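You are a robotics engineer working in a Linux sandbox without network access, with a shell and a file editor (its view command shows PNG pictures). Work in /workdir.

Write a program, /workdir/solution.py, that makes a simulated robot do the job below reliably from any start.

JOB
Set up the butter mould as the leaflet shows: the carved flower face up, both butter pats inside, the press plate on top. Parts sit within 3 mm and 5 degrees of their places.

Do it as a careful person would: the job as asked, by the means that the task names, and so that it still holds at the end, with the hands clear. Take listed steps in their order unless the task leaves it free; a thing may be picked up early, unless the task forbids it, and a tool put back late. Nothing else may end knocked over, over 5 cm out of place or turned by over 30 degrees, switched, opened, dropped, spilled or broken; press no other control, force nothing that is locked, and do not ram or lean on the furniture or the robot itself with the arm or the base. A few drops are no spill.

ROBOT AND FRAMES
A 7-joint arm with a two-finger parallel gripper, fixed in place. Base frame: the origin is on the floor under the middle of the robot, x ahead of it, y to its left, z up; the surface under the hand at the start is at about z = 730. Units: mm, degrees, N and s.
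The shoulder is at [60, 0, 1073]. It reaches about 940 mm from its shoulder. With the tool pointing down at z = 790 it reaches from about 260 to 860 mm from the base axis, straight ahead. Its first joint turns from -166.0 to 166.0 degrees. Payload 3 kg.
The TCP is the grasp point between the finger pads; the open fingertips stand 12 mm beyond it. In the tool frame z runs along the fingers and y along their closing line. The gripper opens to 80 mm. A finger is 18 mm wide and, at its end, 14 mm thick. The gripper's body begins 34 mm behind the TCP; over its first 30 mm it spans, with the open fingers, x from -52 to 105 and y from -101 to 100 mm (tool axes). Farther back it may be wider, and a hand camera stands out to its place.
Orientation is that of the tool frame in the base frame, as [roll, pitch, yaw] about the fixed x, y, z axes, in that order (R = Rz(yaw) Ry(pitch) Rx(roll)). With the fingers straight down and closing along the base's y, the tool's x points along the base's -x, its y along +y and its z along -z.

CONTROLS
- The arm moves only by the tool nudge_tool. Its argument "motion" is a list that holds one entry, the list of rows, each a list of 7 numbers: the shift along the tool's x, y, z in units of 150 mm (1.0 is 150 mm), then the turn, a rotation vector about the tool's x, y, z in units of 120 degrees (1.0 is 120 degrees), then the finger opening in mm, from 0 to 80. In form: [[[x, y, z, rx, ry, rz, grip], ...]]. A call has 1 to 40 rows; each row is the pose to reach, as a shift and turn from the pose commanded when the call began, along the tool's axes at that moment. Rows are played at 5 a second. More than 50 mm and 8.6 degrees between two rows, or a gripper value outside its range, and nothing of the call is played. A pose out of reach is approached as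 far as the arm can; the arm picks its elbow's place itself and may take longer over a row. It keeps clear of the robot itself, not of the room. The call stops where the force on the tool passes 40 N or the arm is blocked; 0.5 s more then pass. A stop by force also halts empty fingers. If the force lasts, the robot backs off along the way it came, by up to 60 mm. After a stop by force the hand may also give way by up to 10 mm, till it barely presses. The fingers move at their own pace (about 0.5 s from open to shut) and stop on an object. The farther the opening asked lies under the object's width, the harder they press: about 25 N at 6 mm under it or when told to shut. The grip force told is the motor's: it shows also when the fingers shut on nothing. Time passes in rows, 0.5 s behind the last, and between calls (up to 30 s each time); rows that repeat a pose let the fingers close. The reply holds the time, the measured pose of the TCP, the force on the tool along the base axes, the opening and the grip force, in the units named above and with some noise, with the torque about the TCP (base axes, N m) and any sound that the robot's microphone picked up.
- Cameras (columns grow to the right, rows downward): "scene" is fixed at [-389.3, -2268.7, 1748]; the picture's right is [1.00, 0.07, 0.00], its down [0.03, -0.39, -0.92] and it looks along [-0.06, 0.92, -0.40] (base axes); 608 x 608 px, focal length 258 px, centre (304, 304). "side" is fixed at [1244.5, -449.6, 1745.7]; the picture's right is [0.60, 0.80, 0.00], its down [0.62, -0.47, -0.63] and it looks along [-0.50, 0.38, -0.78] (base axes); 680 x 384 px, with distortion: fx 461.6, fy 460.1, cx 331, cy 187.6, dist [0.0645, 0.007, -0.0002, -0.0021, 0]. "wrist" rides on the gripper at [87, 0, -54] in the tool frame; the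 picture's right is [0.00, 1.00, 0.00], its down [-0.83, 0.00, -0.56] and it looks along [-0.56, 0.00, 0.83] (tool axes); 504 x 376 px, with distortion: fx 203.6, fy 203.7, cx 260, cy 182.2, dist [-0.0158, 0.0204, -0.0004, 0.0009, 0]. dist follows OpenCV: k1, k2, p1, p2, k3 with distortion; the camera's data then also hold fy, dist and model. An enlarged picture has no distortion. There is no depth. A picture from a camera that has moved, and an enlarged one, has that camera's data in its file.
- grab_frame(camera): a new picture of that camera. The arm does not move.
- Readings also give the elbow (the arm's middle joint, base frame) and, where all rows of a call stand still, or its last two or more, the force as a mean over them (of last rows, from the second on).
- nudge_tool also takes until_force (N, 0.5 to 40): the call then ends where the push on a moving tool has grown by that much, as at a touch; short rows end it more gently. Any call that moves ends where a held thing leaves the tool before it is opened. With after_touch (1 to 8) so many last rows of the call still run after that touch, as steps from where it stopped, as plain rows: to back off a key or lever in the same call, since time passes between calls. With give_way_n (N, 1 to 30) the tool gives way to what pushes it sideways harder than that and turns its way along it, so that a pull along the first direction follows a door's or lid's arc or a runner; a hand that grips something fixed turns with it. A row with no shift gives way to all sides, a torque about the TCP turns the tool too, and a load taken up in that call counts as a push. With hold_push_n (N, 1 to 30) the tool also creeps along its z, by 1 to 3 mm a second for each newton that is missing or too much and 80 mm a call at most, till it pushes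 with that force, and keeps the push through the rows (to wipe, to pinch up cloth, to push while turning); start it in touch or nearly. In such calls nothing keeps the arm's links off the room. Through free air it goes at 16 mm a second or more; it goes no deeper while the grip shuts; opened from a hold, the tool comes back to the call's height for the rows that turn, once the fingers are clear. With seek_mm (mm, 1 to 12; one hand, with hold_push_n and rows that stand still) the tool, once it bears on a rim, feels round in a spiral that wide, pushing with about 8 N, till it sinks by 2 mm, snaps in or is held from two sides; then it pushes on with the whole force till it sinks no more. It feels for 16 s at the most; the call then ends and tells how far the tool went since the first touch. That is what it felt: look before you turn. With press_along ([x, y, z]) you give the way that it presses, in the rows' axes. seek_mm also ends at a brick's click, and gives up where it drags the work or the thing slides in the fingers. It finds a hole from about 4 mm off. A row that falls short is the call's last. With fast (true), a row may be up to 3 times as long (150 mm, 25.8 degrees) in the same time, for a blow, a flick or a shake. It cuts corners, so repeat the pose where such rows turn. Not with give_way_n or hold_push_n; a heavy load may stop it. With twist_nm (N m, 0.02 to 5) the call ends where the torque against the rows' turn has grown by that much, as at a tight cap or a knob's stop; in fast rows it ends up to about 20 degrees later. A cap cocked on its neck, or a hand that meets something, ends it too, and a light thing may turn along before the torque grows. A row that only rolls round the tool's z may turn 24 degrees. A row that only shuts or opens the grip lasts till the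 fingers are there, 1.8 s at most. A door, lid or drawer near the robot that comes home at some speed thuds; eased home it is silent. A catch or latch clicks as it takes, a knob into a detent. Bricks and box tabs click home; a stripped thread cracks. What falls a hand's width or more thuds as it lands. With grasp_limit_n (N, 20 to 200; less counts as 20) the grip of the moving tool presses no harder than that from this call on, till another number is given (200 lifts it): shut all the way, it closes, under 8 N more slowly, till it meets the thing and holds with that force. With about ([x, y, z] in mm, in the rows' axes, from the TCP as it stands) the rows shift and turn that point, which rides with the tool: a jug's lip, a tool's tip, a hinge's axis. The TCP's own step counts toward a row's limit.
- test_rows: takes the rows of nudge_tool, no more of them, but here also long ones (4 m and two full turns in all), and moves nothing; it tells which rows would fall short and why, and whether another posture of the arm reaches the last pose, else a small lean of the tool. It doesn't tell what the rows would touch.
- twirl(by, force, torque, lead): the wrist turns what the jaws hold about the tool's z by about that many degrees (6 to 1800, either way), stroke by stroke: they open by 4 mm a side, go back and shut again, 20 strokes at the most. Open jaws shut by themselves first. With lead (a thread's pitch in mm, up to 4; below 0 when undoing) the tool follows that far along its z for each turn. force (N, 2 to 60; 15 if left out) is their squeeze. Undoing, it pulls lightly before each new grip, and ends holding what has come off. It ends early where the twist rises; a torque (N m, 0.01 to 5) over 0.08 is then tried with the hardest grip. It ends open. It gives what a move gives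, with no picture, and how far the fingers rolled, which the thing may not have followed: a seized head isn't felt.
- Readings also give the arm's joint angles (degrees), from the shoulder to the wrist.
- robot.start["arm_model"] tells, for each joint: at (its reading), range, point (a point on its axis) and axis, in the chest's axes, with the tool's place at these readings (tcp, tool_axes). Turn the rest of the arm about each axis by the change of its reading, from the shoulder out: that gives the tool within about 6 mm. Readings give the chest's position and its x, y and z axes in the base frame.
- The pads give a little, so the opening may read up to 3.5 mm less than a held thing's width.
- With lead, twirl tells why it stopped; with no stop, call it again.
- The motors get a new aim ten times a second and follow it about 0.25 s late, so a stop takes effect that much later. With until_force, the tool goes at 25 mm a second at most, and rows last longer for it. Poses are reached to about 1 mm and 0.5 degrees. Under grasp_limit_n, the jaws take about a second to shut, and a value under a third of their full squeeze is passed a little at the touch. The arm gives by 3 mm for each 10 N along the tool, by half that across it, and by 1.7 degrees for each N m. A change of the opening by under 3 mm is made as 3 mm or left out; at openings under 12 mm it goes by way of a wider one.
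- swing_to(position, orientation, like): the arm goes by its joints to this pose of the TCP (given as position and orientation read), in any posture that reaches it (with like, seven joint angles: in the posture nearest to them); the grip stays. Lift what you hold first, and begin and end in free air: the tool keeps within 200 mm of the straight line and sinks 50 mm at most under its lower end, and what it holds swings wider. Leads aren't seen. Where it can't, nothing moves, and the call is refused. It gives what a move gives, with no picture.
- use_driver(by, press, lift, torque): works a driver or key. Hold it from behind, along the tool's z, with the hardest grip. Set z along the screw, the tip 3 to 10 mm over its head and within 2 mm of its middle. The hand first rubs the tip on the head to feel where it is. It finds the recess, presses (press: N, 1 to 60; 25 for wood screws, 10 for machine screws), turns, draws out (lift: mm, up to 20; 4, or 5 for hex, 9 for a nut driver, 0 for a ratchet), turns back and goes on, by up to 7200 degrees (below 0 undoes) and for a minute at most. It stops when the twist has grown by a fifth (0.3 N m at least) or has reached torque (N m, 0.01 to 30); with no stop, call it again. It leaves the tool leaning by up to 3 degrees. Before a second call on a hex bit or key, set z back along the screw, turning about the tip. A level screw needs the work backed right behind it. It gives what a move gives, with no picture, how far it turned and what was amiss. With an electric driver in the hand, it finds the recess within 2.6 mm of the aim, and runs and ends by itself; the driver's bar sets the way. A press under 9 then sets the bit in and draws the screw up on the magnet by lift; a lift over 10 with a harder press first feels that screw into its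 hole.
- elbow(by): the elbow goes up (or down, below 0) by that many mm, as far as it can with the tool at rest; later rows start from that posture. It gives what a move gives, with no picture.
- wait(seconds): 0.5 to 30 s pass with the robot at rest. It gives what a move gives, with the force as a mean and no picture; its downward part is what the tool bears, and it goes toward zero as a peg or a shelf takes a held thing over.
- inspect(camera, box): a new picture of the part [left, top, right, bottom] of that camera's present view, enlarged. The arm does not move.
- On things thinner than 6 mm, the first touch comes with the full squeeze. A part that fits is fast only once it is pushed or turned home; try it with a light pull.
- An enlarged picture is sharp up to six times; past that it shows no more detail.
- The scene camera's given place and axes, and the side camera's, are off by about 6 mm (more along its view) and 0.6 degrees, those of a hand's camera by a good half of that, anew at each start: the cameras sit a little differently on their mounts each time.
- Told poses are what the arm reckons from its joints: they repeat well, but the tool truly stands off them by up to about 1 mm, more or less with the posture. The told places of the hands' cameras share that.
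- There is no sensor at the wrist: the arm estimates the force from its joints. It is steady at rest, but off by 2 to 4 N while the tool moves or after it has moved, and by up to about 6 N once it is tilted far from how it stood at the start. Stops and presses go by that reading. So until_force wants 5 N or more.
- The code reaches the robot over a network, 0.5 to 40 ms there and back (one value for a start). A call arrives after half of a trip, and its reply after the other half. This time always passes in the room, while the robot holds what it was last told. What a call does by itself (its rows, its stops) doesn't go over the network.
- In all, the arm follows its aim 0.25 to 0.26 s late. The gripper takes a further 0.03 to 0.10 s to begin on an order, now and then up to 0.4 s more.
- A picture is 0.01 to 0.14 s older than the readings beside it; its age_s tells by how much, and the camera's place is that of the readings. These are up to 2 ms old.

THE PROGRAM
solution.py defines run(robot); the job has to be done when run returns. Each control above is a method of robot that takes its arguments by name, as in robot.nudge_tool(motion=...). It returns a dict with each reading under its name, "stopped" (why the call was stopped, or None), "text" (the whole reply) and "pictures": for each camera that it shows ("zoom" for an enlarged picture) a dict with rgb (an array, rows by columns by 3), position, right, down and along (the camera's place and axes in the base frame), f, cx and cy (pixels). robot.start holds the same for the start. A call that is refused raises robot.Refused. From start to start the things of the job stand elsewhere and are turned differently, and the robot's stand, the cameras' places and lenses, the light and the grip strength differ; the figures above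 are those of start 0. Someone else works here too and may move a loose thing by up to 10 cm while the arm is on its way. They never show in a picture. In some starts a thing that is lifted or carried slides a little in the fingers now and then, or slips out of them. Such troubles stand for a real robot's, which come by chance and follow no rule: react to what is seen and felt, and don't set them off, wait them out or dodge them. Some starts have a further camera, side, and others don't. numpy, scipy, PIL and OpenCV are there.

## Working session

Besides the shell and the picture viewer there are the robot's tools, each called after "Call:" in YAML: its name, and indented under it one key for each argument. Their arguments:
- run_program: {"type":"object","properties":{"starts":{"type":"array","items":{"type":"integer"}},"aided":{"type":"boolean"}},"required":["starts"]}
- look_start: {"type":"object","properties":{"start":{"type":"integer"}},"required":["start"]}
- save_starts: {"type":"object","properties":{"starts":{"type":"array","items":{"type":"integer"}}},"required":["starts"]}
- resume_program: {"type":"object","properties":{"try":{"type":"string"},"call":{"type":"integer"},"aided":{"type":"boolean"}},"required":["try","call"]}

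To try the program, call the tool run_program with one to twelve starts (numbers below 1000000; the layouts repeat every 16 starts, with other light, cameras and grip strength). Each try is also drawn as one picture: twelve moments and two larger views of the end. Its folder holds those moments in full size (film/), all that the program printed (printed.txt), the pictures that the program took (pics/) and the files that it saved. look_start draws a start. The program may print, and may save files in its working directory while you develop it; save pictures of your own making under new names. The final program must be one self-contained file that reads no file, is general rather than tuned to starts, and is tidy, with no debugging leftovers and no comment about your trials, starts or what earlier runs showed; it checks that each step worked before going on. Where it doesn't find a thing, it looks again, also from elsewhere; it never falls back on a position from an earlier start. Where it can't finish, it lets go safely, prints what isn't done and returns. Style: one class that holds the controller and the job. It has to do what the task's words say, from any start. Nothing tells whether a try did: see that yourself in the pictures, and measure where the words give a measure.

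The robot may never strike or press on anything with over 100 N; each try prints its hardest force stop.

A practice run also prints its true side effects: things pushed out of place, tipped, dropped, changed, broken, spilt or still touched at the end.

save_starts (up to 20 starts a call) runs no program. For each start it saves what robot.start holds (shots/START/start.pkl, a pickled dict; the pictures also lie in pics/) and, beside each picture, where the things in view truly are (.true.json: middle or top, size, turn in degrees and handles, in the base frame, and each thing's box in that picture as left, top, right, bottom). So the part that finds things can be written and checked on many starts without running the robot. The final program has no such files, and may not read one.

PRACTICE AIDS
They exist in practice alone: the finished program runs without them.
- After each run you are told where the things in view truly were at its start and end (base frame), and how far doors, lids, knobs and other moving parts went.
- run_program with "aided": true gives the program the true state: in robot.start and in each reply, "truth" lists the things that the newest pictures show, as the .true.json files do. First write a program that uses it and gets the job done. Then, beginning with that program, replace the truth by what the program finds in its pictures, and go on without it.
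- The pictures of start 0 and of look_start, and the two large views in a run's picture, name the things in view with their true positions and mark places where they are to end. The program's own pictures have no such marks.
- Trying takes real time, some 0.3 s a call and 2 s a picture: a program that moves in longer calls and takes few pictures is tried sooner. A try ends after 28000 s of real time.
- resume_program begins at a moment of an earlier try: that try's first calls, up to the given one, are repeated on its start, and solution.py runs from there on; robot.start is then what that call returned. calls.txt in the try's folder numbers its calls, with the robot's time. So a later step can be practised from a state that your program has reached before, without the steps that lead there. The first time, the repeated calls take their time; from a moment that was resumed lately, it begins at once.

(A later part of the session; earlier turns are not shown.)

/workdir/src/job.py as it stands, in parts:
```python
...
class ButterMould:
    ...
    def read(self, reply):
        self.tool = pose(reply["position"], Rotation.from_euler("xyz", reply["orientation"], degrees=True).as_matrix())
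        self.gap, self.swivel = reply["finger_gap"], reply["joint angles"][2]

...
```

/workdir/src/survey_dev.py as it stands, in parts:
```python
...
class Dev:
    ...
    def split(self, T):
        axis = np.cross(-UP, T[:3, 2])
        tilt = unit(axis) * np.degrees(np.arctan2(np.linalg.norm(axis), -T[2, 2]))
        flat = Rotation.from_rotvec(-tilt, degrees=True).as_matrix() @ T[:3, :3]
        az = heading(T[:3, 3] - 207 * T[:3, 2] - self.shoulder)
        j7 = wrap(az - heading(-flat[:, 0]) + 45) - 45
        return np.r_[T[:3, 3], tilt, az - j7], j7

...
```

```bash
cd /workdir; awk 'NR>=385 && NR<=700' runs/038_start3012/log.txt | grep -v "play 1 \|fit#.* mould\|fit#.* end v" | cut -c1-165 | head -170
```

```text
    play 4 [ 86.96 -33.55  86.56] err [-0.  0. -0.] gap=23.8 g=0.0 F=[1.2, -0.3, 1.5] str=581 J=[-9, 40, 10, 100, 28, 44, -112] 
    play 6 [ 86.76 -33.34 116.66] err [ 0.02 -0.2   0.5 ] gap=23.8 g=0.0 F=[2.1, -1.6, -0.4] str=578 J=[-10, 36, 10, 101, 28, 47, -111] 
    play 3 [ 86.66 -32.92 162.26] err [-0.34 -0.54 -0.14] gap=79.8 g=0.1 F=[3.3, -0.6, -2.7] str=577 J=[-10, 32, 10, 101, 27, 51, -108] 
> check_placed side 1 t=366 call=197 cpu=98
> check_mould t=366 call=197 cpu=98
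    play 20 [ -9.31 -40.91 273.86] err [-0.21  0.59 -0.23] gap=79.8 g=0.2 F=[2.6, 0.2, -1.6] str=596 J=[24, 24, -13, 95, 10, 62, 44] 
    play 3 [-24.51 -41.78 290.96] err [-0.18  1.01  0.26] gap=79.8 g=0.1 F=[2.2, -0.8, -2.2] str=606 J=[28, 24, -17, 92, 8, 65, 68] 
    play 12 [ 14.24 -52.4  291.66] err [-0.41 -0.54 -0.44] gap=79.8 g=0.0 F=[2.7, -0.4, -2.8] str=587 J=[19, 20, -9, 98, 3, 63, -18] 
    play 13 [ 24.56 -11.76 290.45] err [-0.68 -0.09  0.76] gap=79.8 g=0.1 F=[2.9, -1.0, -1.2] str=623 J=[6, 27, 5, 87, -2, 66, -111] 
      fit#151 side v [60, 62, 64] [   0.27   34.1    20.06    0.18    0.17 -179.99] d [-0.27 -0.1   0.06 -0.11  0.12  0.01] s=0.91 e=0.35 n=746
< misfit side [0.2  0.16]
      fit#152 side v [60, 62, 64] [  0.94 -34.22  20.32  -0.36  -0.24  -0.15] d [ 1.48 -0.5   0.5  -0.28 -0.24 -0.09] s=0.93 e=0.33 n=667
< misfit side [0.81 0.45]
> advance end t=382 call=210 cpu=100
< plan cost=0.14 grip=[ 0.  0. 44.  0.  0. 90.] w=10 open=34.0 rel=22 target=[59.5  0.  30.  -0.  -0.   0. ]
< plan cost=0.17 grip=[ 0.  0. 44.  0.  0. 90.] w=10 open=34.0 rel=22 target=[-59.5   0.   30.   -0.   -0.    0. ]
< plan cost=0.15 grip=[ 0.  0. 44.  0.  0. 90.] w=10 open=34.0 rel=22 target=[59.5  0.  30.  -0.  -0.   0. ]
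< plan cost=0.18 grip=[ 0.  0. 44.  0.  0. 90.] w=10 open=34.0 rel=22 target=[-59.5   0.   30.   -0.   -0.    0. ]
> pick end   t=382 call=210 cpu=100
    play 17 [-261.86  -68.95  138.34] err [ 1.01  0.22 -0.16] gap=79.8 g=0.1 F=[2.6, -1.0, -1.3] str=654 J=[40, 48, -10, 76, 9, 57, 28] 
    play 3 u [-261.96  -69.18  123.24] err [ 1.21  0.32 -0.06] gap=79.8 g=0.0 F=[2.5, -2.8, -0.1] str=654 J=[40, 49, -10, 76, 9, 56, 28] 
< plan cost=0.14 grip=[ 0.  0. 44.  0.  0. 90.] w=10 open=34.0 rel=22 target=[59.5  0.  30.  -0.  -0.   0. ]
    play 4 [-261.86  -69.08  123.34] err [ 0.75  0.12 -0.14] gap=33.9 g=0.0 F=[2.6, -2.8, 0.0] str=654 J=[40, 49, -10, 76, 9, 56, 29] 
    play 14 u [-261.27  -67.61   45.44] err [-0.01 -0.1   0.42] gap=33.9 g=0.0 F=[3.2, 0.6, -0.5] str=660 J=[39, 57, -9, 74, 10, 50, 28] 
    play 4 [-261.27  -67.61   45.54] err [-0.01 -0.07  0.19] gap=10.1 g=29.6 F=[3.1, 0.6, -0.4] str=660 J=[39, 57, -9, 74, 10, 50, 28] 
    play 5 [-261.27  -67.77   64.14] err [ 0.19 -0.05 -0.47] gap=10.1 g=29.4 F=[2.7, -2.1, -2.1] str=658 J=[39, 55, -9, 75, 9, 51, 28] 
< pick gap=10.1 at [684.39 401.89 741.32  -0.01  -0.01 -89.91]
> insert  0 t=399 call=217 cpu=101
    play 18 [ 59.61   2.76 161.01] err [ 0.27 -0.11  0.47] gap=10.1 g=29.2 F=[3.5, 0.7, -1.7] str=634 J=[17, 41, -14, 83, 11, 63, 1] 
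      fit#158 side v [66] [   0.02   34.02   20.11    0.02    0.24 -179.91] d [-0.02 -0.02  0.11 -0.15  0.01  0.09] s=0.94 e=0.32 n=230
      fit#159 side v [66] [  0.5  -33.96  20.06  -0.06  -0.02  -0.1 ] d [ 0.5   0.04  0.06 -0.06 -0.02 -0.1 ] s=0.93 e=0.23 n=211
< see_work seat [59.74 -0.04 30.   -0.   -0.    0.41] grip [-0.38 -0.53 43.7   0.64 -0.37 90.  ]
      fit#163 side v [67] [   0.01   33.86   20.11    0.01   -0.01 -179.94] d [-0.01  0.14  0.11  0.01  0.01  0.06] s=0.94 e=0.29 n=227
      fit#164 side v [67] [  0.61 -34.1   20.09  -0.11  -0.03  -0.13] d [ 0.61 -0.1   0.09 -0.11 -0.03 -0.13] s=0.92 e=0.26 n=206
< see_work seat [59.79 -0.08 30.   -0.    0.    0.47] grip [-0.03 -3.21 48.67  0.87 -0.29 89.74]
    play 2 u [ 59.85   0.69 152.16] err [-0.33 -0.09 -0.45] gap=10.1 g=29.7 F=[4.2, -0.2, 0.1] str=628 J=[17, 41, -13, 85, 12, 60, 0] 
      fit#168 side v [68] [   0.02   33.85   20.12   -0.     -0.01 -179.92] d [-0.02  0.15  0.12  0.   -0.    0.08] s=0.95 e=0.26 n=214
      fit#169 side v [68] [  0.64 -34.04  20.07  -0.09  -0.03  -0.07] d [ 0.64 -0.04  0.07 -0.09 -0.03 -0.07] s=0.93 e=0.26 n=200
< see_work seat [59.81 -0.03 30.   -0.   -0.    0.49] grip [ 0.13 -3.71 48.24  1.83 -1.07 89.68]
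    play 20 u [ 58.69   0.06 146.66] err [-0.25 -0.26 -0.06] gap=10.1 g=29.2 F=[2.4, -0.6, -0.6] str=624 J=[17, 41, -13, 87, 11, 58, 0] 
    play 20 u [ 58.2    1.47 141.56] err [-0.14  0.22  0.07] gap=10.1 g=29.6 F=[1.1, -1.6, -2.0] str=620 J=[17, 41, -13, 88, 12, 55, 0] 
    play 20 u [ 59.52  -2.93 136.86] err [ 0.38 -0.31 -0.32] gap=10.1 g=29.7 F=[1.7, -1.0, -1.0] str=602 J=[19, 39, -15, 93, 13, 48, -1] 
    play 5 u [ 59.93  -3.92 135.65] err [ 0.17  0.04 -0.42] gap=10.1 g=29.8 F=[1.9, -1.9, -1.1] str=598 J=[19, 38, -15, 94, 13, 47, -1] 
      fit#173 side v [69] [   0.14   34.19   20.05    0.01   -0.11 -179.87] d [-0.14 -0.19  0.05  0.07  0.01  0.13] s=0.92 e=0.26 n=199
      fit#174 side v [69] [  0.12 -34.32  20.28   0.3   -0.03  -0.16] d [ 0.12 -0.32  0.28  0.3  -0.03 -0.16] s=0.94 e=0.31 n=164
< see_work seat [59.61 -0.23 30.    0.   -0.   -0.03] grip [-0.36 -3.52 47.44  1.35 -0.56 89.76]
> lower  0  t=422 call=228 cpu=102
      fit#178 side v [70] [   0.18   34.27   20.06    0.04   -0.06 -179.81] d [-0.18 -0.27  0.06  0.04  0.03  0.19] s=0.93 e=0.24 n=192
      fit#179 side v [70] [  0.07 -34.33  20.27   0.3   -0.03  -0.25] d [ 0.07 -0.33  0.27  0.3  -0.03 -0.25] s=0.91 e=0.29 n=156
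< see_work seat [59.59 -0.23 30.    0.   -0.   -0.1 ] grip [-0.31 -3.87 45.85  1.51 -0.75 89.85]
    play 4 u [ 60.    -2.75 109.18] err [ 0.27 -0.17  0.33] gap=10.1 g=29.0 F=[1.0, -1.2, -0.9] str=599 J=[19, 41, -14, 94, 13, 45, -1] 
      fit#184 side v [71] [  0.14  33.8   20.09   0.     0.07 180.  ] d [-0.14  0.2   0.09  0.04 -0.   -0.  ] s=0.93 e=0.22 n=148
      fit#185 side v [71] [  0.09 -35.04  20.06   0.61  -0.01  -0.28] d [ 0.09 -1.04  0.06  0.61 -0.01 -0.28] s=0.90 e=0.28 n=132
< see_work seat [59.6  -1.14 30.    0.    0.   -0.06] grip [ 0.08 -3.49 45.2   1.25 -0.47 89.78]
    play 3 u [59.96 -2.56 90.71] err [0.68 0.23 0.52] gap=10.1 g=29.5 F=[0.5, -0.1, 0.7] str=599 J=[18, 43, -14, 94, 14, 43, -2] 
      fit#189 side v [72] [   0.05   34.25   20.17    0.08   -0.18 -179.87] d [-0.05 -0.25  0.17  0.11  0.05  0.13] s=0.93 e=0.18 n=114
      fit#190 side v [72] [  0.22 -34.28  20.28   0.19  -0.03  -0.23] d [ 0.22 -0.28  0.28  0.19 -0.03 -0.23] s=0.92 e=0.32 n=121
< see_work seat [59.58 -0.12 30.   -0.    0.    0.16] grip [-0.13 -3.1  45.27  1.44 -0.71 89.79]
    play 2 u [59.91 -0.63 83.43] err [-0.56 -0.16 -0.75] gap=10.1 g=29.7 F=[0.9, -0.9, 0.9] str=601 J=[18, 44, -13, 93, 14, 42, -2] 
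    play 7 u [59.43 -1.15 75.13] err [-0.08  0.35 -1.46] gap=10.1 g=29.3 F=[1.4, -1.4, 3.7] str=603 J=[18, 45, -13, 93, 14, 42, -2] 
< lower True [59.58  1.99 29.87  0.06 -0.06  0.57]
< insert held at [59.58  1.99 29.87  0.06 -0.06  0.57]
> let_go  t=430 call=236 cpu=103
    play 4 [59.63 -1.16 73.43] err [-0.01  0.03  0.68] gap=22.0 g=0.0 F=[1.8, -1.3, 1.4] str=603 J=[18, 45, -13, 93, 14, 42, -2] 
    play 8 [ 59.96  -0.73 115.83] err [-0.31 -0.38  0.18] gap=22.0 g=0.0 F=[1.2, -0.9, -2.1] str=601 J=[18, 41, -14, 94, 13, 46, -1] 
    play 3 [ 59.48  -0.9  160.53] err [0.09 0.13 0.42] gap=79.4 g=0.2 F=[4.5, -1.1, -2.2] str=601 J=[19, 36, -14, 94, 12, 50, 0] 
> check_placed end 0 t=435 call=239 cpu=103
> check_mould t=435 call=239 cpu=103
    play 9 [-25.43 -42.64 291.21] err [ 0.27 -0.83  0.36] gap=79.4 g=0.0 F=[2.8, -0.7, -0.9] str=604 J=[35, 25, -24, 93, 11, 65, 66] 
    play 12 [ 12.29 -52.44 291.6 ] err [0.21 0.23 0.06] gap=79.4 g=0.1 F=[3.2, 1.2, 0.3] str=586 J=[25, 20, -15, 98, 6, 62, -20] 
    play 13 [ 23.78 -10.41 291.2 ] err [ 0.18 -0.14  0.36] gap=79.4 g=0.0 F=[1.7, -0.6, -2.0] str=624 J=[11, 27, -1, 87, 1, 66, -113] 
< misfit end [0.92 1.08]
      fit#196 side v [74, 76, 78] [   0.49   34.41   19.97    0.47    0.43 -179.96] d [-0.49 -0.41 -0.03 -0.27  0.3   0.03] s=0.90 e=0.32 n=703
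< misfit side [0.37 0.41]
      fit#197 side v [74, 76, 78] [  0.54 -34.89  20.28  -0.62  -0.3   -0.06] d [ 0.54 -0.89  0.28 -0.62 -0.3  -0.06] s=0.91 e=0.34 n=638
< misfit side [0.61 0.69]
> advance end t=448 call=252 cpu=105
< plan cost=0.18 grip=[ 0.  0. 44.  0.  0. 90.] w=10 open=34.0 rel=22 target=[-59.5   0.   30.   -0.    0.    0. ]
> pick end   t=448 call=252 cpu=105
    play 17 [-318.15  -68.22  138.16] err [ 0.57 -0.03 -0.18] gap=79.4 g=0.1 F=[3.3, 0.3, 0.3] str=686 J=[45, 56, -14, 62, 13, 64, 30] 
    play 3 u [-317.83  -66.86  121.96] err [-0.83 -0.35  0.48] gap=79.4 g=0.1 F=[3.0, 1.0, 1.1] str=687 J=[44, 58, -14, 61, 13, 63, 30] 
< plan cost=0.18 grip=[ 0.  0. 44.  0.  0. 90.] w=10 open=34.0 rel=22 target=[-59.5   0.   30.   -0.    0.    0. ]
    play 4 [-317.83  -66.86  122.06] err [-0.58 -0.25  0.23] gap=33.6 g=0.2 F=[2.9, 1.0, 1.1] str=687 J=[44, 58, -14, 61, 13, 63, 30] 
    play 14 u [-317.    -67.16   45.06] err [-0.33 -0.63  0.33] gap=33.6 g=0.0 F=[1.4, -0.3, 1.8] str=690 J=[44, 65, -12, 60, 14, 56, 30] 
    play 4 [-317.1   -67.16   45.16] err [-0.23 -0.34  0.13] gap=10.1 g=32.6 F=[1.5, 0.0, 2.0] str=690 J=[44, 65, -12, 60, 14, 56, 30] 
    play 5 [-317.93  -67.51   62.86] err [0.24 0.54 0.39] gap=10.1 g=33.0 F=[2.1, -0.4, -1.2] str=688 J=[45, 63, -15, 60, 16, 58, 30] 
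< pick gap=10.1 at [684.47 457.69 741.33  -0.04  -0.05 -90.08]
> insert  1 t=465 call=259 cpu=105
    play 15 [-60.07   2.59 161.8 ] err [ 0.84  0.57 -0.22] gap=10.1 g=33.2 F=[0.4, 0.0, -1.5] str=655 J=[28, 46, -18, 76, 16, 66, 8] 
      fit#203 side v [80] [   0.2    33.7    20.15    0.02   -0.18 -179.85] d [-0.2   0.3   0.15  0.11  0.01  0.15] s=0.94 e=0.24 n=197
      fit#204 side v [80] [  0.6  -34.42  20.16  -0.22  -0.01  -0.08] d [ 0.6  -0.42  0.16 -0.22 -0.01 -0.08] s=0.91 e=0.24 n=206
< see_work seat [-59.12  -0.17  30.    -0.     0.     0.33] grip [-0.22 -2.68 46.29  2.04 -2.06 89.8 ]
    play 2 u [-59.93  -0.51 165.37] err [ 1.07  0.59 -0.99] gap=10.1 g=33.5 F=[1.8, -0.2, -2.0] str=644 J=[30, 44, -18, 80, 15, 62, 8] 
      fit#208 side v [81] [   0.2    34.05   20.07    0.      0.06 -179.87] d [-0.2  -0.05  0.07 -0.04  0.    0.13] s=0.93 e=0.23 n=196
      fit#209 side v [81] [  0.59 -34.17  20.18  -0.01  -0.    -0.03] d [ 0.59 -0.17  0.18 -0.01 -0.   -0.03] s=0.90 e=0.34 n=206
< see_work seat [-59.11  -0.13  30.    -0.     0.     0.33] grip [-0.23 -3.14 46.4   2.27 -2.23 89.69]
    play 3 u [-59.61  -0.16 149.53] err [ 0.26  0.27 -0.04] gap=10.1 g=33.1 F=[2.4, 0.3, 0.3] str=643 J=[29, 45, -18, 80, 16, 61, 8] 
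      fit#213 side v [82] [   0.26   33.92   20.03    0.01   -0.19 -179.86] d [-0.26  0.08  0.03  0.12  0.    0.14] s=0.93 e=0.21 n=185
      fit#214 side v [82] [  0.81 -34.34  20.08  -0.18   0.01   0.04] d [ 0.81 -0.34  0.08 -0.18  0.01  0.04] s=0.90 e=0.25 n=189
< see_work seat [-58.96  -0.1   30.    -0.     0.     0.49] grip [-0.26 -3.49 47.87  1.69 -1.58 89.52]
    play 20 u [-60.57  -0.4  146.12] err [ 0.3  -0.14  0.12] gap=10.1 g=33.0 F=[3.6, -1.2, -2.4] str=646 J=[29, 46, -18, 79, 15, 61, 8] 
    play 20 u [-60.48   1.8  141.32] err [-0.35 -0.25 -0.09] gap=10.1 g=32.8 F=[2.5, -1.7, -2.4] str=643 J=[29, 46, -18, 80, 15, 59, 8] 
    play 20 u [-59.67  -2.61 136.73] err [ 0.19 -0.28 -0.57] gap=10.1 g=32.7 F=[3.0, -1.4, -0.8] str=624 J=[30, 43, -18, 86, 15, 52, 8] 
    play 5 u [-58.96  -3.41 135.03] err [-0.19 -0.22 -0.15] gap=10.1 g=32.9 F=[2.4, -1.1, -3.4] str=621 J=[31, 43, -18, 88, 15, 50, 8] 
      fit#218 side v [83] [   0.13   33.54   20.08    0.02   -0.27 -179.93] d [-0.13  0.46  0.08  0.17  0.01  0.07] s=0.86 e=0.27 n=165
      fit#219 side v [83] [  0.26 -35.01  20.16   0.81   0.02   0.09] d [ 0.26 -1.01  0.16  0.81  0.02  0.09] s=0.90 e=0.31 n=165
< see_work seat [-59.3   -1.24  30.     0.    -0.     0.14] grip [-0.42 -4.06 46.33  1.49 -1.41 89.52]
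    play 8 [-59.12  -4.09 164.21] err [0.27 0.14 0.09] gap=10.1 g=32.8 F=[2.1, 1.1, -4.2] str=621 J=[33, 41, -20, 87, 15, 53, 8] 
    play 4 u [-60.01  -8.59 164.3 ] err [-0.12  0.31 -0.64] gap=10.1 g=32.7 F=[2.0, -0.8, -3.0] str=597 J=[34, 38, -21, 94, 15, 43, 8] 
      fit#223 side v [84] [   0.24   33.75   20.03    0.02   -0.12 -179.85] d [-0.24  0.25  0.03  0.08  0.02  0.15] s=0.91 e=0.25 n=199
      fit#224 side v [84] [ -0.09 -34.2   20.27  -0.11  -0.    -0.06] d [-0.09 -0.2   0.27 -0.11 -0.   -0.06] s=0.88 e=0.28 n=198
< see_work seat [-59.44  -0.15  30.    -0.     0.    -0.27] grip [ 0.16 -3.41 47.77  1.47 -1.01 89.63]
    play 3 u [-59.05  -6.9  149.98] err [-0.12 -0.26  0.18] gap=10.1 g=33.3 F=[2.3, 0.0, -0.9] str=599 J=[34, 39, -20, 94, 16, 42, 8] 
      fit#228 side v [85] [   0.2    33.91   19.99   -0.03   -0.17 -179.95] d [-0.2   0.09 -0.01  0.11 -0.02  0.05] s=0.86 e=0.30 n=191
      fit#229 side v [85] [  0.15 -34.37  20.17  -0.27   0.02   0.11] d [ 0.15 -0.37  0.17 -0.27  0.02  0.11] s=0.89 e=0.28 n=180
< see_work seat [-59.3   -0.06  30.    -0.     0.    -0.04] grip [-0.18 -3.57 47.87  1.58 -1.02 89.73]
    play 20 u [-61.77  -7.5  145.2 ] err [0.43 0.4  0.23] gap=10.1 g=32.7 F=[3.0, -1.9, -1.3] str=599 J=[34, 40, -20, 94, 16, 42, 9] 
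    play 20 u [-60.27  -8.3  141.3 ] err [-0.43 -1.09 -0.58] gap=10.1 g=33.0 F=[2.6, -2.8, -0.7] str=603 J=[33, 40, -19, 93, 16, 44, 8] 
    play 20 u [-60.18  -4.7  136.  ] err [-0.13 -0.24  0.07] gap=10.1 g=33.2 F=[3.2, -3.7, -1.4] str=619 J=[32, 43, -19, 88, 16, 50, 8] 
    play 5 u [-59.79  -4.29 134.5 ] err [0.68 0.29 0.35] gap=10.1 g=33.2 F=[2.7, -1.4, -1.5] str=622 J=[31, 43, -18, 87, 16, 51, 8] 
      fit#233 side v [86] [   0.2    33.81   20.02   -0.     -0.38 -179.95] d [-0.2   0.19  0.02  0.24 -0.    0.05] s=0.86 e=0.28 n=164
      fit#234 side v [86] [ -0.39 -34.12  20.15  -0.32   0.     0.15] d [-0.39 -0.12  0.15 -0.32  0.    0.15] s=0.42 e=0.57 n=161
      fit#235 side v [86] [ -0.3  -34.42  20.25   2.55   0.01   0.04] d [-0.3  -0.42  0.25  2.55  0.01  0.04] s=0.89 e=0.27 n=162
< see_work seat [-59.54  -1.88  30.    -0.     0.    -0.4 ] grip [-0.52 -3.68 47.02  0.67 -0.21 89.75]
> lower  1  t=510 call=280 cpu=107
      fit#239 side v [87] [  0.24  34.22  20.13   0.05   0.6  179.97] d [-0.24 -0.22  0.13  0.39 -0.03 -0.03] s=0.89 e=0.26 n=159
      fit#240 side v [87] [ -0.26 -33.95  20.08  -0.25  -0.     0.07] d [-0.26  0.05  0.08 -0.25 -0.    0.07] s=0.48 e=0.49 n=158
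      fit#241 side v [87] [ -0.21 -34.55  20.05   2.09   0.03   0.05] d [-0.21 -0.55  0.05  2.09  0.03  0.05] s=0.89 e=0.24 n=156
< see_work seat [-59.45  -1.31  30.    -0.     0.    -0.37] grip [-0.22 -4.41 46.01  0.95 -0.41 89.76]
    play 4 u [-59.14  -1.95 108.43] err [0.38 0.11 0.18] gap=10.1 g=33.3 F=[3.2, -1.8, -0.5] str=625 J=[30, 46, -18, 86, 17, 49, 8] 
      fit#245 side v [88] [  0.39  33.76  19.9    0.04   0.03 179.85] d [-0.39  0.24 -0.1   0.02 -0.03 -0.15] s=0.43 e=0.51 n=125
      fit#246 side v [88] [   0.1    34.41   20.51    0.02   -5.49 -179.85] d [-0.1  -0.41  0.51  3.5   0.01  0.07] s=0.88 e=0.23 n=126
      fit#247 side v [88] [ -0.23 -34.47  20.23   0.09   0.03   0.22] d [-0.23 -0.47  0.23  0.09  0.03  0.22] s=0.92 e=0.33 n=137
< see_work seat [-59.55   2.08  29.99  -0.    -0.    -0.22] grip [-0.22 -4.46 45.99  1.1  -0.41 89.8 ]
    play 4 u [-58.95  -3.71  91.5 ] err [-0.27 -0.29 -0.02] gap=10.1 g=32.8 F=[3.2, -1.7, 0.9] str=624 J=[30, 47, -17, 86, 17, 47, 7] 
      fit#251 side v [89] [   0.4    33.86   19.9     0.01   -0.63 -179.95] d [-0.4   0.14 -0.1   0.4   0.01  0.04] s=0.96 e=0.20 n=95
      fit#252 side v [89] [ -0.38 -34.02  20.07  -0.23   0.     0.05] d [-0.38 -0.02  0.07 -0.23  0.    0.05] s=0.70 e=0.32 n=118
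< see_work seat [-59.5    0.28  30.     0.     0.    -0.63] grip [-0.49 -4.33 46.16  1.44 -0.79 89.36]
    play 2 u [-60.12  -6.25  82.48] err [-1.03  0.02 -0.89] gap=10.1 g=33.2 F=[6.2, -1.5, 1.2] str=624 J=[30, 48, -17, 86, 17, 46, 7] 
    play 7 u [-60.02  -5.84  79.48] err [-1.6  -0.04 -6.88] gap=10.1 g=32.8 F=[5.9, -0.6, 0.6] str=624 J=[30, 48, -17, 86, 17, 46, 8] stopped in row 5: the force on 
< lower False [-59.42  -0.91  33.39   0.74  -0.18   0.37]
    play 20 [-60.59  -7.37 156.18] err [1.31 0.49 0.17] gap=10.1 g=32.9 F=[2.8, -0.2, -3.2] str=622 J=[31, 41, -18, 87, 14, 52, 9] 
    play 2 [-60.2   -6.59 163.58] err [0.52 0.09 0.49] gap=10.1 g=32.8 F=[2.0, -0.2, -3.2] str=623 J=[31, 41, -18, 87, 14, 53, 9] 
    play 5 u [-61.2   -5.79 163.78] err [0.18 0.41 0.22] gap=10.1 g=32.6 F=[2.2, -0.7, -0.6] str=649 J=[28, 44, -17, 78, 15, 64, 9] 
      fit#257 side v [90] [  1.14  34.33  20.16   0.02   0.33 179.89] d [-1.14 -0.33  0.16  0.21 -0.02 -0.11] s=0.60 e=0.43 n=173
      fit#258 side v [90] [  1.13  34.    20.07   0.05   0.93 179.89] d [-1.13 -0.    0.07  0.6  -0.03 -0.11] s=0.60 e=0.42 n=173
      fit#259 side v [90] [  0.09 -34.04  20.04   0.     0.    -0.12] d [ 0.09 -0.04  0.04  0.    0.   -0.12] s=0.50 e=0.50 n=207
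      fit#260 side v [90] [  0.09 -33.99  20.05   0.03   0.    -0.1 ] d [ 0.09  0.01  0.05  0.03  0.   -0.1 ] s=0.51 e=0.50 n=207
< see_work seat [-58.87   0.49  30.    -0.     0.    -0.9 ] grip [-0.26 -4.31 47.42  2.61 -2.05 89.47]
    play 3 u [-59.76  -0.56 150.47] err [0.22 0.62 0.16] gap=10.1 g=32.8 F=[3.0, -0.5, -1.2] str=644 J=[28, 45, -17, 80, 15, 61, 10] 
      fit#265 side v [91] [  0.99  34.5   19.99   0.04   0.33 179.94] d [-0.99 -0.5  -0.01  0.21 -0.03 -0.06] s=0.55 e=0.41 n=170
      fit#266 side v [91] [  1.03  34.06  19.9    0.06   1.09 179.94] d [-1.03 -0.06 -0.1   0.69 -0.04 -0.06] s=0.55 e=0.41 n=170
      fit#267 side v [91] [ -0.19 -34.42  20.05  -0.24   0.    -0.08] d [-0.19 -0.42  0.05 -0.24  0.   -0.08] s=0.50 e=0.48 n=192
      fit#268 side v [91] [ -0.16 -34.24  20.06  -0.13   0.    -0.1 ] d [-0.16 -0.24  0.06 -0.13  0.   -0.1 ] s=0.49 e=0.47 n=193
< see_work seat [-59.04   0.54  30.    -0.     0.    -1.04] grip [ 0.11 -4.32 47.62  2.97 -2.54 89.45]
    play 20 u [-62.06  -0.95 146.1 ] err [ 0.74  0.85 -0.  ] gap=10.1 g=32.8 F=[2.0, -3.7, -0.8] str=642 J=[29, 45, -17, 80, 15, 59, 10] 
    play 20 u [-60.58   1.17 141.3 ] err [ 0.12 -0.58 -0.24] gap=10.1 g=32.8 F=[3.0, -1.5, -0.9] str=639 J=[29, 45, -17, 81, 15, 57, 10] 
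    play 20 u [-59.69  -2.42 135.99] err [-0.16 -0.42 -0.06] gap=10.1 g=32.6 F=[2.8, -1.4, -1.1] str=623 J=[30, 43, -17, 87, 14, 50, 10] 
    play 5 u [-59.58  -4.02 134.38] err [0.27 0.57 0.22] gap=10.1 g=33.0 F=[3.1, -0.7, -1.3] str=617 J=[30, 42, -17, 89, 14, 48, 10] 
      fit#272 side v [92] [  0.8   34.48  20.13   0.01   0.35 179.93] d [-0.8  -0.48  0.13  0.22 -0.01 -0.07] s=0.53 e=0.46 n=148
      fit#273 side v [92] [  0.83  34.03  19.94   0.03   1.54 179.95] d [-0.83 -0.03 -0.06  0.98 -0.02 -0.05] s=0.54 e=0.46 n=148
      fit#274 side v [92] [  0.48 -33.8   19.87  -0.05   0.01  -0.  ] d [ 0.48  0.2  -0.13 -0.05  0.01 -0.  ] s=0.51 e=0.44 n=163
      fit#275 side v [92] [  0.46 -33.9   19.85  -0.17   0.01   0.  ] d [ 0.46  0.1  -0.15 -0.17  0.01  0.  ] s=0.51 e=0.44 n=163
< see_work seat [-58.83   0.85  30.    -0.     0.    -0.31] grip [-0.3  -4.56 45.99  2.47 -2.27 89.52]
> lower  1  t=543 call=299 cpu=109
    play 2 u [-59.71  -3.98 127.45] err [0.3  0.09 0.49] gap=10.1 g=33.4 F=[3.5, -1.2, -0.7] str=617 J=[30, 43, -17, 89, 14, 47, 10] 
      fit#280 side v [93] [  0.3   34.82  20.09   0.01   0.27 179.95] d [-0.3  -0.82  0.09  0.17 -0.01 -0.05] s=0.57 e=0.46 n=157
      fit#281 side v [93] [  0.32  34.23  19.98   0.02   1.4  179.91] d [-0.32 -0.23 -0.02  0.89 -0.01 -0.09] s=0.56 e=0.45 n=157
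      fit#282 side v [93] [  0.68 -33.98  19.91  -0.27   0.01   0.01] d [ 0.68  0.02 -0.09 -0.27  0.01  0.01] s=0.56 e=0.45 n=157
      fit#283 side v [93] [  0.74 -34.1   19.86  -0.41   0.02   0.01] d [ 0.74 -0.1  -0.14 -0.41  0.02  0.01] s=0.56 e=0.43 n=157
```

```bash
cd /workdir; export OMP_NUM_THREADS=1; awk 'NR>=385 && NR<=600' runs/038_start3012/log.txt | grep "fit#.* end v" | cut -c1-165 | sed -n 1,24p; python3 tmp/rec.py 038_start3012 2 155 160 v67 200
```

```text
      fit#153 end v [65] [-261.19  -67.12    1.2     0.02   -0.17    0.1 ] d [ 0.44  1.09 -0.95  0.17 -0.16  0.27] s=0.97 e=0.16 n=93
      fit#154 end v [65] [-261.35  -67.69    1.86   -0.09   -0.01    0.28] d [-0.07 -0.5  -0.05  0.   -0.01  0.18] s=0.95 e=0.15 n=93
      fit#155 end v [66] [ 59.96  -1.91 117.55  -6.83   0.03  -0.  ] d [ 0.51 -0.1  -0.02 -0.84 -0.17  0.  ] s=0.96 e=0.20 n=78
      fit#156 end v [66] [ 59.97   0.24 116.97  -7.07   0.08   0.05] d [ 0.52  2.1  -0.38 -1.08 -0.13  0.06] s=0.97 e=0.16 n=78
      fit#160 end v [67] [ 59.83  -1.58 117.45  -6.32  -0.38   0.37] d [-0.07  0.04 -0.43 -0.37 -0.07 -0.08] s=0.90 e=0.26 n=80
      fit#161 end v [67] [ 59.71   0.5  112.66  -6.05  -0.5    0.71] d [-0.19  2.6  -4.98 -0.1  -0.2   0.25] s=0.96 e=0.22 n=88
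      fit#165 end v [68] [ 59.64  -1.55 103.83  -7.05   0.08   0.83] d [-0.06 -0.43  0.37 -1.11 -0.11  0.05] s=0.98 e=0.20 n=88
      fit#166 end v [68] [ 59.65  -1.68 103.46  -7.62   0.08   0.82] d [-0.06 -0.52 -0.01 -1.67 -0.11  0.05] s=0.98 e=0.19 n=89
      fit#170 end v [69] [60.46  0.06 88.25  0.55 -0.23  0.28] d [ 0.51  0.33  0.84  0.63 -0.02 -0.08] s=0.98 e=0.26 n=77
      fit#171 end v [69] [60.46  1.6  90.38  1.37 -0.18  0.28] d [ 0.52  1.87  2.98  1.45  0.03 -0.08] s=0.95 e=0.21 n=74
      fit#175 end v [70] [59.9   1.33 83.13 -0.05 -0.17  0.26] d [-0.06  0.17  1.58 -0.23  0.02 -0.08] s=0.99 e=0.19 n=73
      fit#176 end v [70] [59.86  1.16 83.87  0.4  -0.13  0.33] d [-0.1   0.    2.31  0.22  0.05 -0.01] s=0.99 e=0.17 n=71
      fit#180 end v [71] [60.03  0.96 64.    0.27 -0.16  0.34] d [-0.39 -0.11  0.67  0.34 -0.01  0.07] s=0.98 e=0.23 n=57
      fit#181 end v [71] [60.01 -0.91 64.79  0.2  -0.18  0.26] d [-0.41 -1.98  1.46  0.27 -0.02 -0.01] s=0.99 e=0.17 n=56
      fit#186 end v [72] [59.9   1.16 45.49  0.79  0.21  0.23] d [ 0.19 -0.62 -0.09 -0.28  0.03 -0.01] s=0.99 e=0.27 n=45
      fit#187 end v [72] [59.93 -7.71 45.72 -3.    0.21  0.18] d [ 0.18 -9.48  0.3  -4.07  0.04 -0.07] s=0.95 e=0.16 n=51
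      fit#195 end v [74, 76, 78] [59.8  -0.51 31.52 -0.77 -0.69  0.31] d [ 0.14 -0.54  2.04 -0.79 -0.69  0.32] s=0.89 e=0.38 n=167
      fit#198 end v [79] [-317.28  -67.28    0.92   -0.13   -0.38   -0.04] d [ 0.83  0.77 -0.46  0.09 -0.46 -0.88] s=0.95 e=0.15 n=93
      fit#199 end v [79] [-317.52  -67.6     1.39   -0.15   -0.15    0.07] d [-0.08 -0.31 -0.05  0.   -0.06  0.1 ] s=0.95 e=0.16 n=93
      fit#200 end v [80] [-59.88  -1.89 118.09  -6.41   0.09  -0.16] d [ 0.19  0.33 -0.16 -0.56  0.08 -0.09] s=0.89 e=0.28 n=80
      fit#201 end v [80] [-59.86  -1.41 115.61  -8.26   0.03   0.12] d [ 0.21  1.06 -2.58 -2.42  0.01  0.18] s=0.98 e=0.29 n=84
      fit#205 end v [81] [-59.72  -2.5  118.9   -6.32   0.03   0.22] d [ 0.03  0.26 -0.12 -0.26 -0.04  0.1 ] s=0.99 e=0.31 n=84
      fit#206 end v [81] [-59.6   -1.91 116.9   -7.61  -0.18   0.2 ] d [ 0.15  1.06 -2.05 -1.54 -0.24  0.07] s=0.99 e=0.23 n=88
      fit#210 end v [82] [-59.35  -1.28 101.54  -5.52  -0.01   0.44] d [ 0.06  1.01 -1.42  0.78 -0.05  0.18] s=0.99 e=0.22 n=88
```

View /workdir/tmp/a.png

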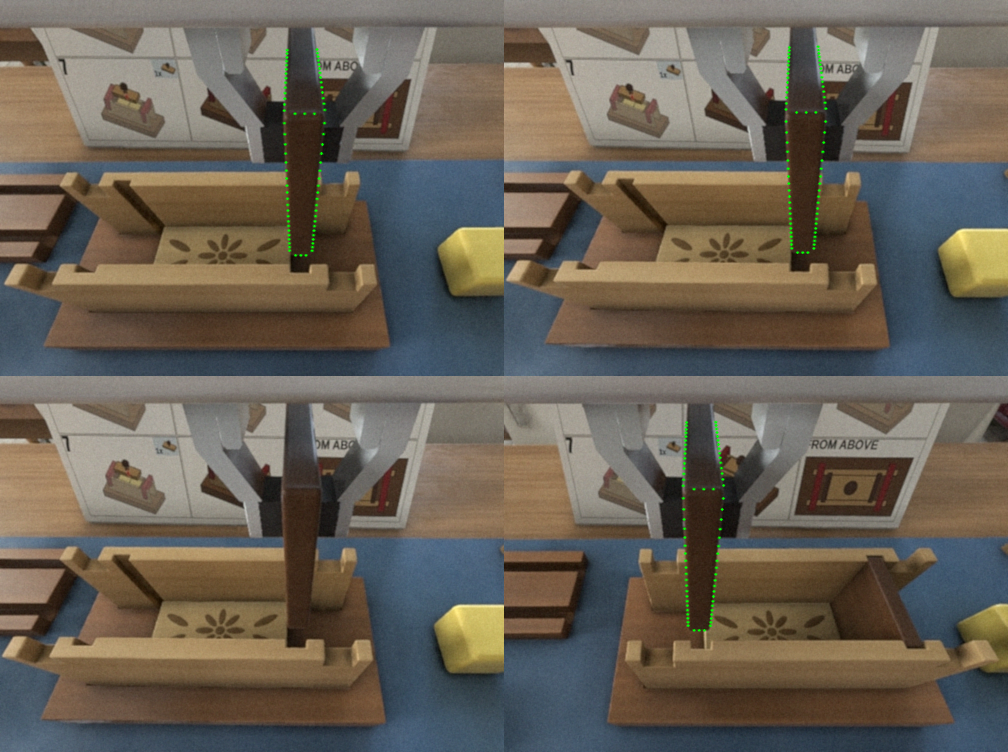

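```bash
cd /workdir; export OMP_NUM_THREADS=1; python3 tmp/rec.py 038_start3012 2 v83 v86 v87 v88 v89 v90
```

```text
(no output)
```

View /workdir/tmp/a.png

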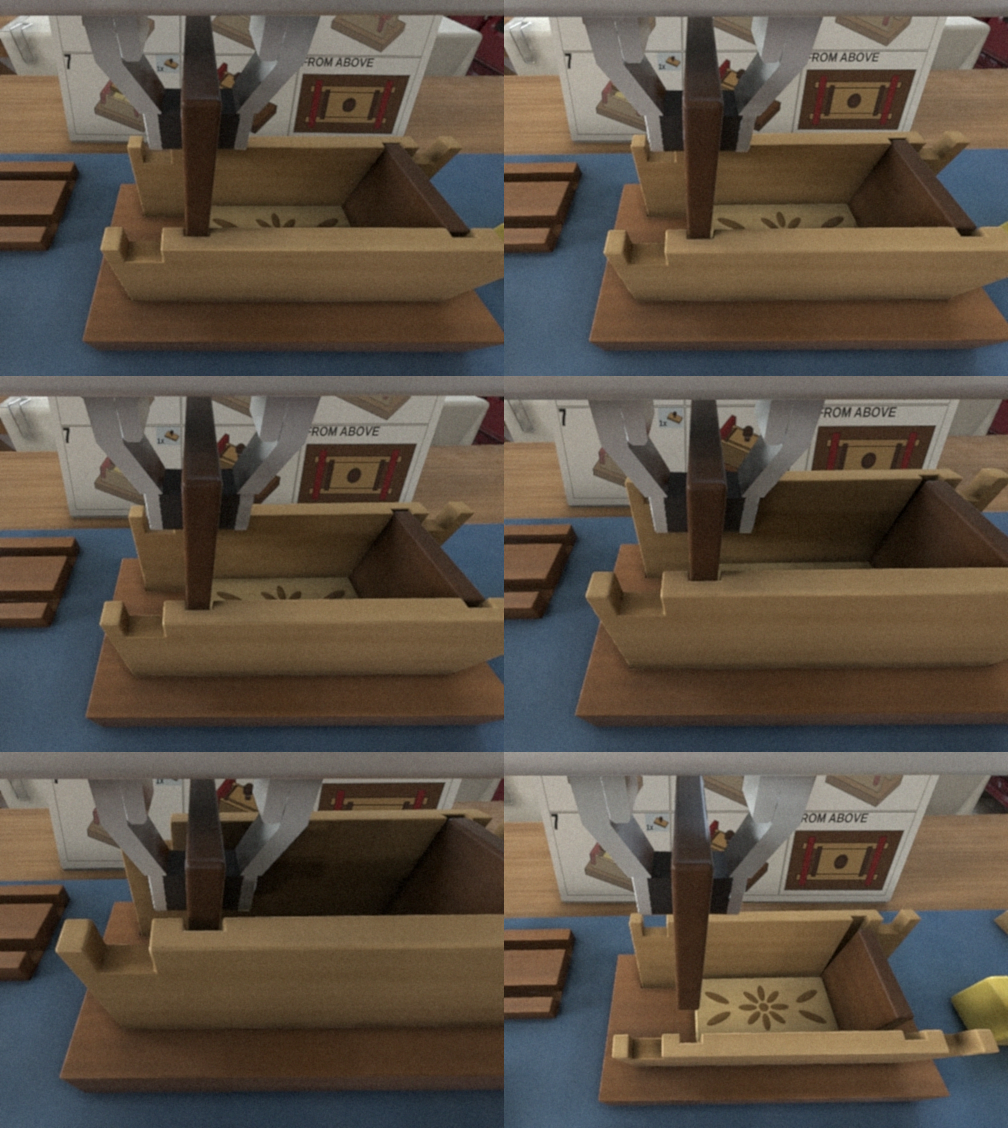

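```bash
cd /workdir; cat > tmp/t60.py <<'E'
import re,glob,sys,numpy as np
num=lambda s:np.array([float(x) for x in s.split()])
pat=re.compile(r'\s+fit#(\d+) (\w+) v \[(\d+)\] \[(.*?)\] d \[(.*?)\] s=(\S+) e=(\S+) n=(\d+)')
tot={}
for f in sorted(glob.glob('/workdir/runs/0[234]*/log.txt')):
    run=f.split('/')[3]
    if int(run[:3])<26: continue
    L=open(f).read().split('\n'); ins=False; k=0
    for i,l in enumerate(L[:-1]):
        if l.startswith('> insert'): ins=True;k=0
        if l.startswith('> let_go') or l.startswith('> free_hand'): ins=False
        a,b=pat.match(l),pat.match(L[i+1])
        if ins and a and b and a[2]==b[2] and a[3]==b[3] and a[2] in sys.argv[1:] and 'mould v' in L[i+2]:
            k+=1; t=tot.setdefault(a[2],[0,0]); t[0]+=1
            if float(b[6])>float(a[6])+0.05:
                t[1]+=1; d0,d1=num(a[5]),num(b[5])
                if np.abs(d1-d0).max()>1.0: print(run,a[2],f'k={k} #{a[1]} s {a[6]} {b[6]} e {a[7]} {b[7]} n {a[8]}','narrow',d0[[1,2,3]],'wide',d1[[1,2,3]])
print(tot)
E
python3 tmp/t60.py end
```

```text
026_start16 end k=1 #202 s 0.69 0.93 e 0.39 0.19 n 83 narrow [ 0.36 -1.58  0.23] wide [25.68  5.82 13.93]
027_start16 end k=2 #281 s 0.91 0.97 e 0.26 0.30 n 82 narrow [ 0.32 -0.77  0.95] wide [-1.12 -2.7  -1.13]
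028_start24 end k=1 #140 s 0.89 0.98 e 0.24 0.14 n 86 narrow [ 0.49 -0.53  0.04] wide [ 0.59 -0.1  -0.98]
030_start16 end k=2 #244 s 0.89 0.97 e 0.27 0.29 n 82 narrow [ 0.29 -0.31 -0.01] wide [ 1.28 -3.8  -2.39]
030_start16 end k=1 #270 s 0.88 0.98 e 0.33 0.28 n 82 narrow [ 1.73 -1.32  1.22] wide [ 2.55 -4.67 -2.69]
030_start16 end k=13 #330 s 0.88 0.99 e 0.33 0.13 n 75 narrow [-0.34  1.42 -0.42] wide [-1.51  4.11 -3.19]
030_start19 end k=1 #286 s 0.88 0.95 e 0.28 0.24 n 80 narrow [ 0.76 -0.47  0.31] wide [ 1.51 -4.5  -4.15]
031_start17 end k=1 #346 s 0.79 0.95 e 0.33 0.31 n 93 narrow [-1.84  1.82 -0.65] wide [-6.58  9.43 -6.84]
031_start17 end k=5 #366 s 0.84 0.96 e 0.31 0.13 n 74 narrow [0.1  0.35 0.38] wide [-0.89  1.83  4.49]
031_start17 end k=8 #382 s 0.88 0.98 e 0.28 0.23 n 70 narrow [ 0.76 -0.49 -0.05] wide [12.93 -1.46 12.89]
031_start19 end k=2 #1414 s 0.90 0.97 e 0.27 0.20 n 80 narrow [0.28 0.4  0.56] wide [3.09 4.46 1.51]
031_start19 end k=1 #1558 s 0.91 0.97 e 0.24 0.21 n 78 narrow [-0.94 -0.11 -1.08] wide [ 0.27 -4.05 -2.21]
031_start19 end k=13 #1659 s 0.86 0.98 e 0.27 0.25 n 67 narrow [ 0.19 -1.5   0.69] wide [ 0.16 -3.01  2.36]
031_start19 end k=16 #1674 s 0.87 0.94 e 0.26 0.18 n 47 narrow [-0.27  0.45 -0.16] wide [ 2.7   3.73 10.13]
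032_start29 end k=1 #162 s 0.92 0.99 e 0.23 0.25 n 82 narrow [ 0.47  0.32 -0.53] wide [ 0.99 -1.71 -2.22]
033_start19 end k=1 #301 s 0.90 0.99 e 0.23 0.25 n 80 narrow [ 0.13 -0.43  0.06] wide [-2.76 -4.13 -3.48]
033_start19 end k=1 #461 s 0.93 0.99 e 0.27 0.19 n 78 narrow [ 0.56 -0.11 -0.61] wide [ 2.08 -4.78 -3.95]
033_start32 end k=2 #233 s 0.90 0.97 e 0.27 0.22 n 65 narrow [ 0.05 -0.11  0.08] wide [ 3.38 -1.69  1.24]
033_start32 end k=12 #285 s 0.81 0.93 e 0.27 0.24 n 67 narrow [-3.48 -0.88 -1.5 ] wide [-15.45   0.71 -12.27]
034_start34 end k=10 #245 s 0.90 0.96 e 0.33 0.23 n 69 narrow [ 0.15 -1.31 -0.75] wide [ 1.33 -2.31 -2.52]
034_start35 end k=1 #239 s 0.91 0.98 e 0.24 0.21 n 80 narrow [ 0.3  -0.52  0.08] wide [ 0.3  -3.1  -3.66]
035_start106 end k=1 #172 s 0.90 0.99 e 0.25 0.24 n 82 narrow [ 1.34 -0.08  0.59] wide [ 1.52 -1.89 -2.43]
038_start3012 end k=2 #160 s 0.90 0.96 e 0.26 0.22 n 80 narrow [ 0.04 -0.43 -0.37] wide [ 2.6  -4.98 -0.1 ]
038_start3012 end k=1 #200 s 0.89 0.98 e 0.28 0.29 n 80 narrow [ 0.33 -0.16 -0.56] wide [ 1.06 -2.58 -2.42]
038_start3012 end k=1 #401 s 0.93 0.99 e 0.25 0.22 n 78 narrow [ 0.11  0.06 -0.74] wide [ 0.92 -3.81 -3.8 ]
038_start3012 end k=1 #446 s 0.90 0.97 e 0.26 0.22 n 80 narrow [ 1.05 -0.21  0.45] wide [ 0.73 -4.7  -1.81]
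038_start3012 end k=10 #492 s 0.86 0.93 e 0.34 0.23 n 75 narrow [-0.65  0.41 -0.3 ] wide [ -4.93   8.97 -10.22]
038_start3012 end k=2 #520 s 0.87 0.98 e 0.28 0.19 n 80 narrow [ 0.92 -0.54  0.25] wide [-1.02 -4.65 -4.03]
{'end': [663, 28]}
```

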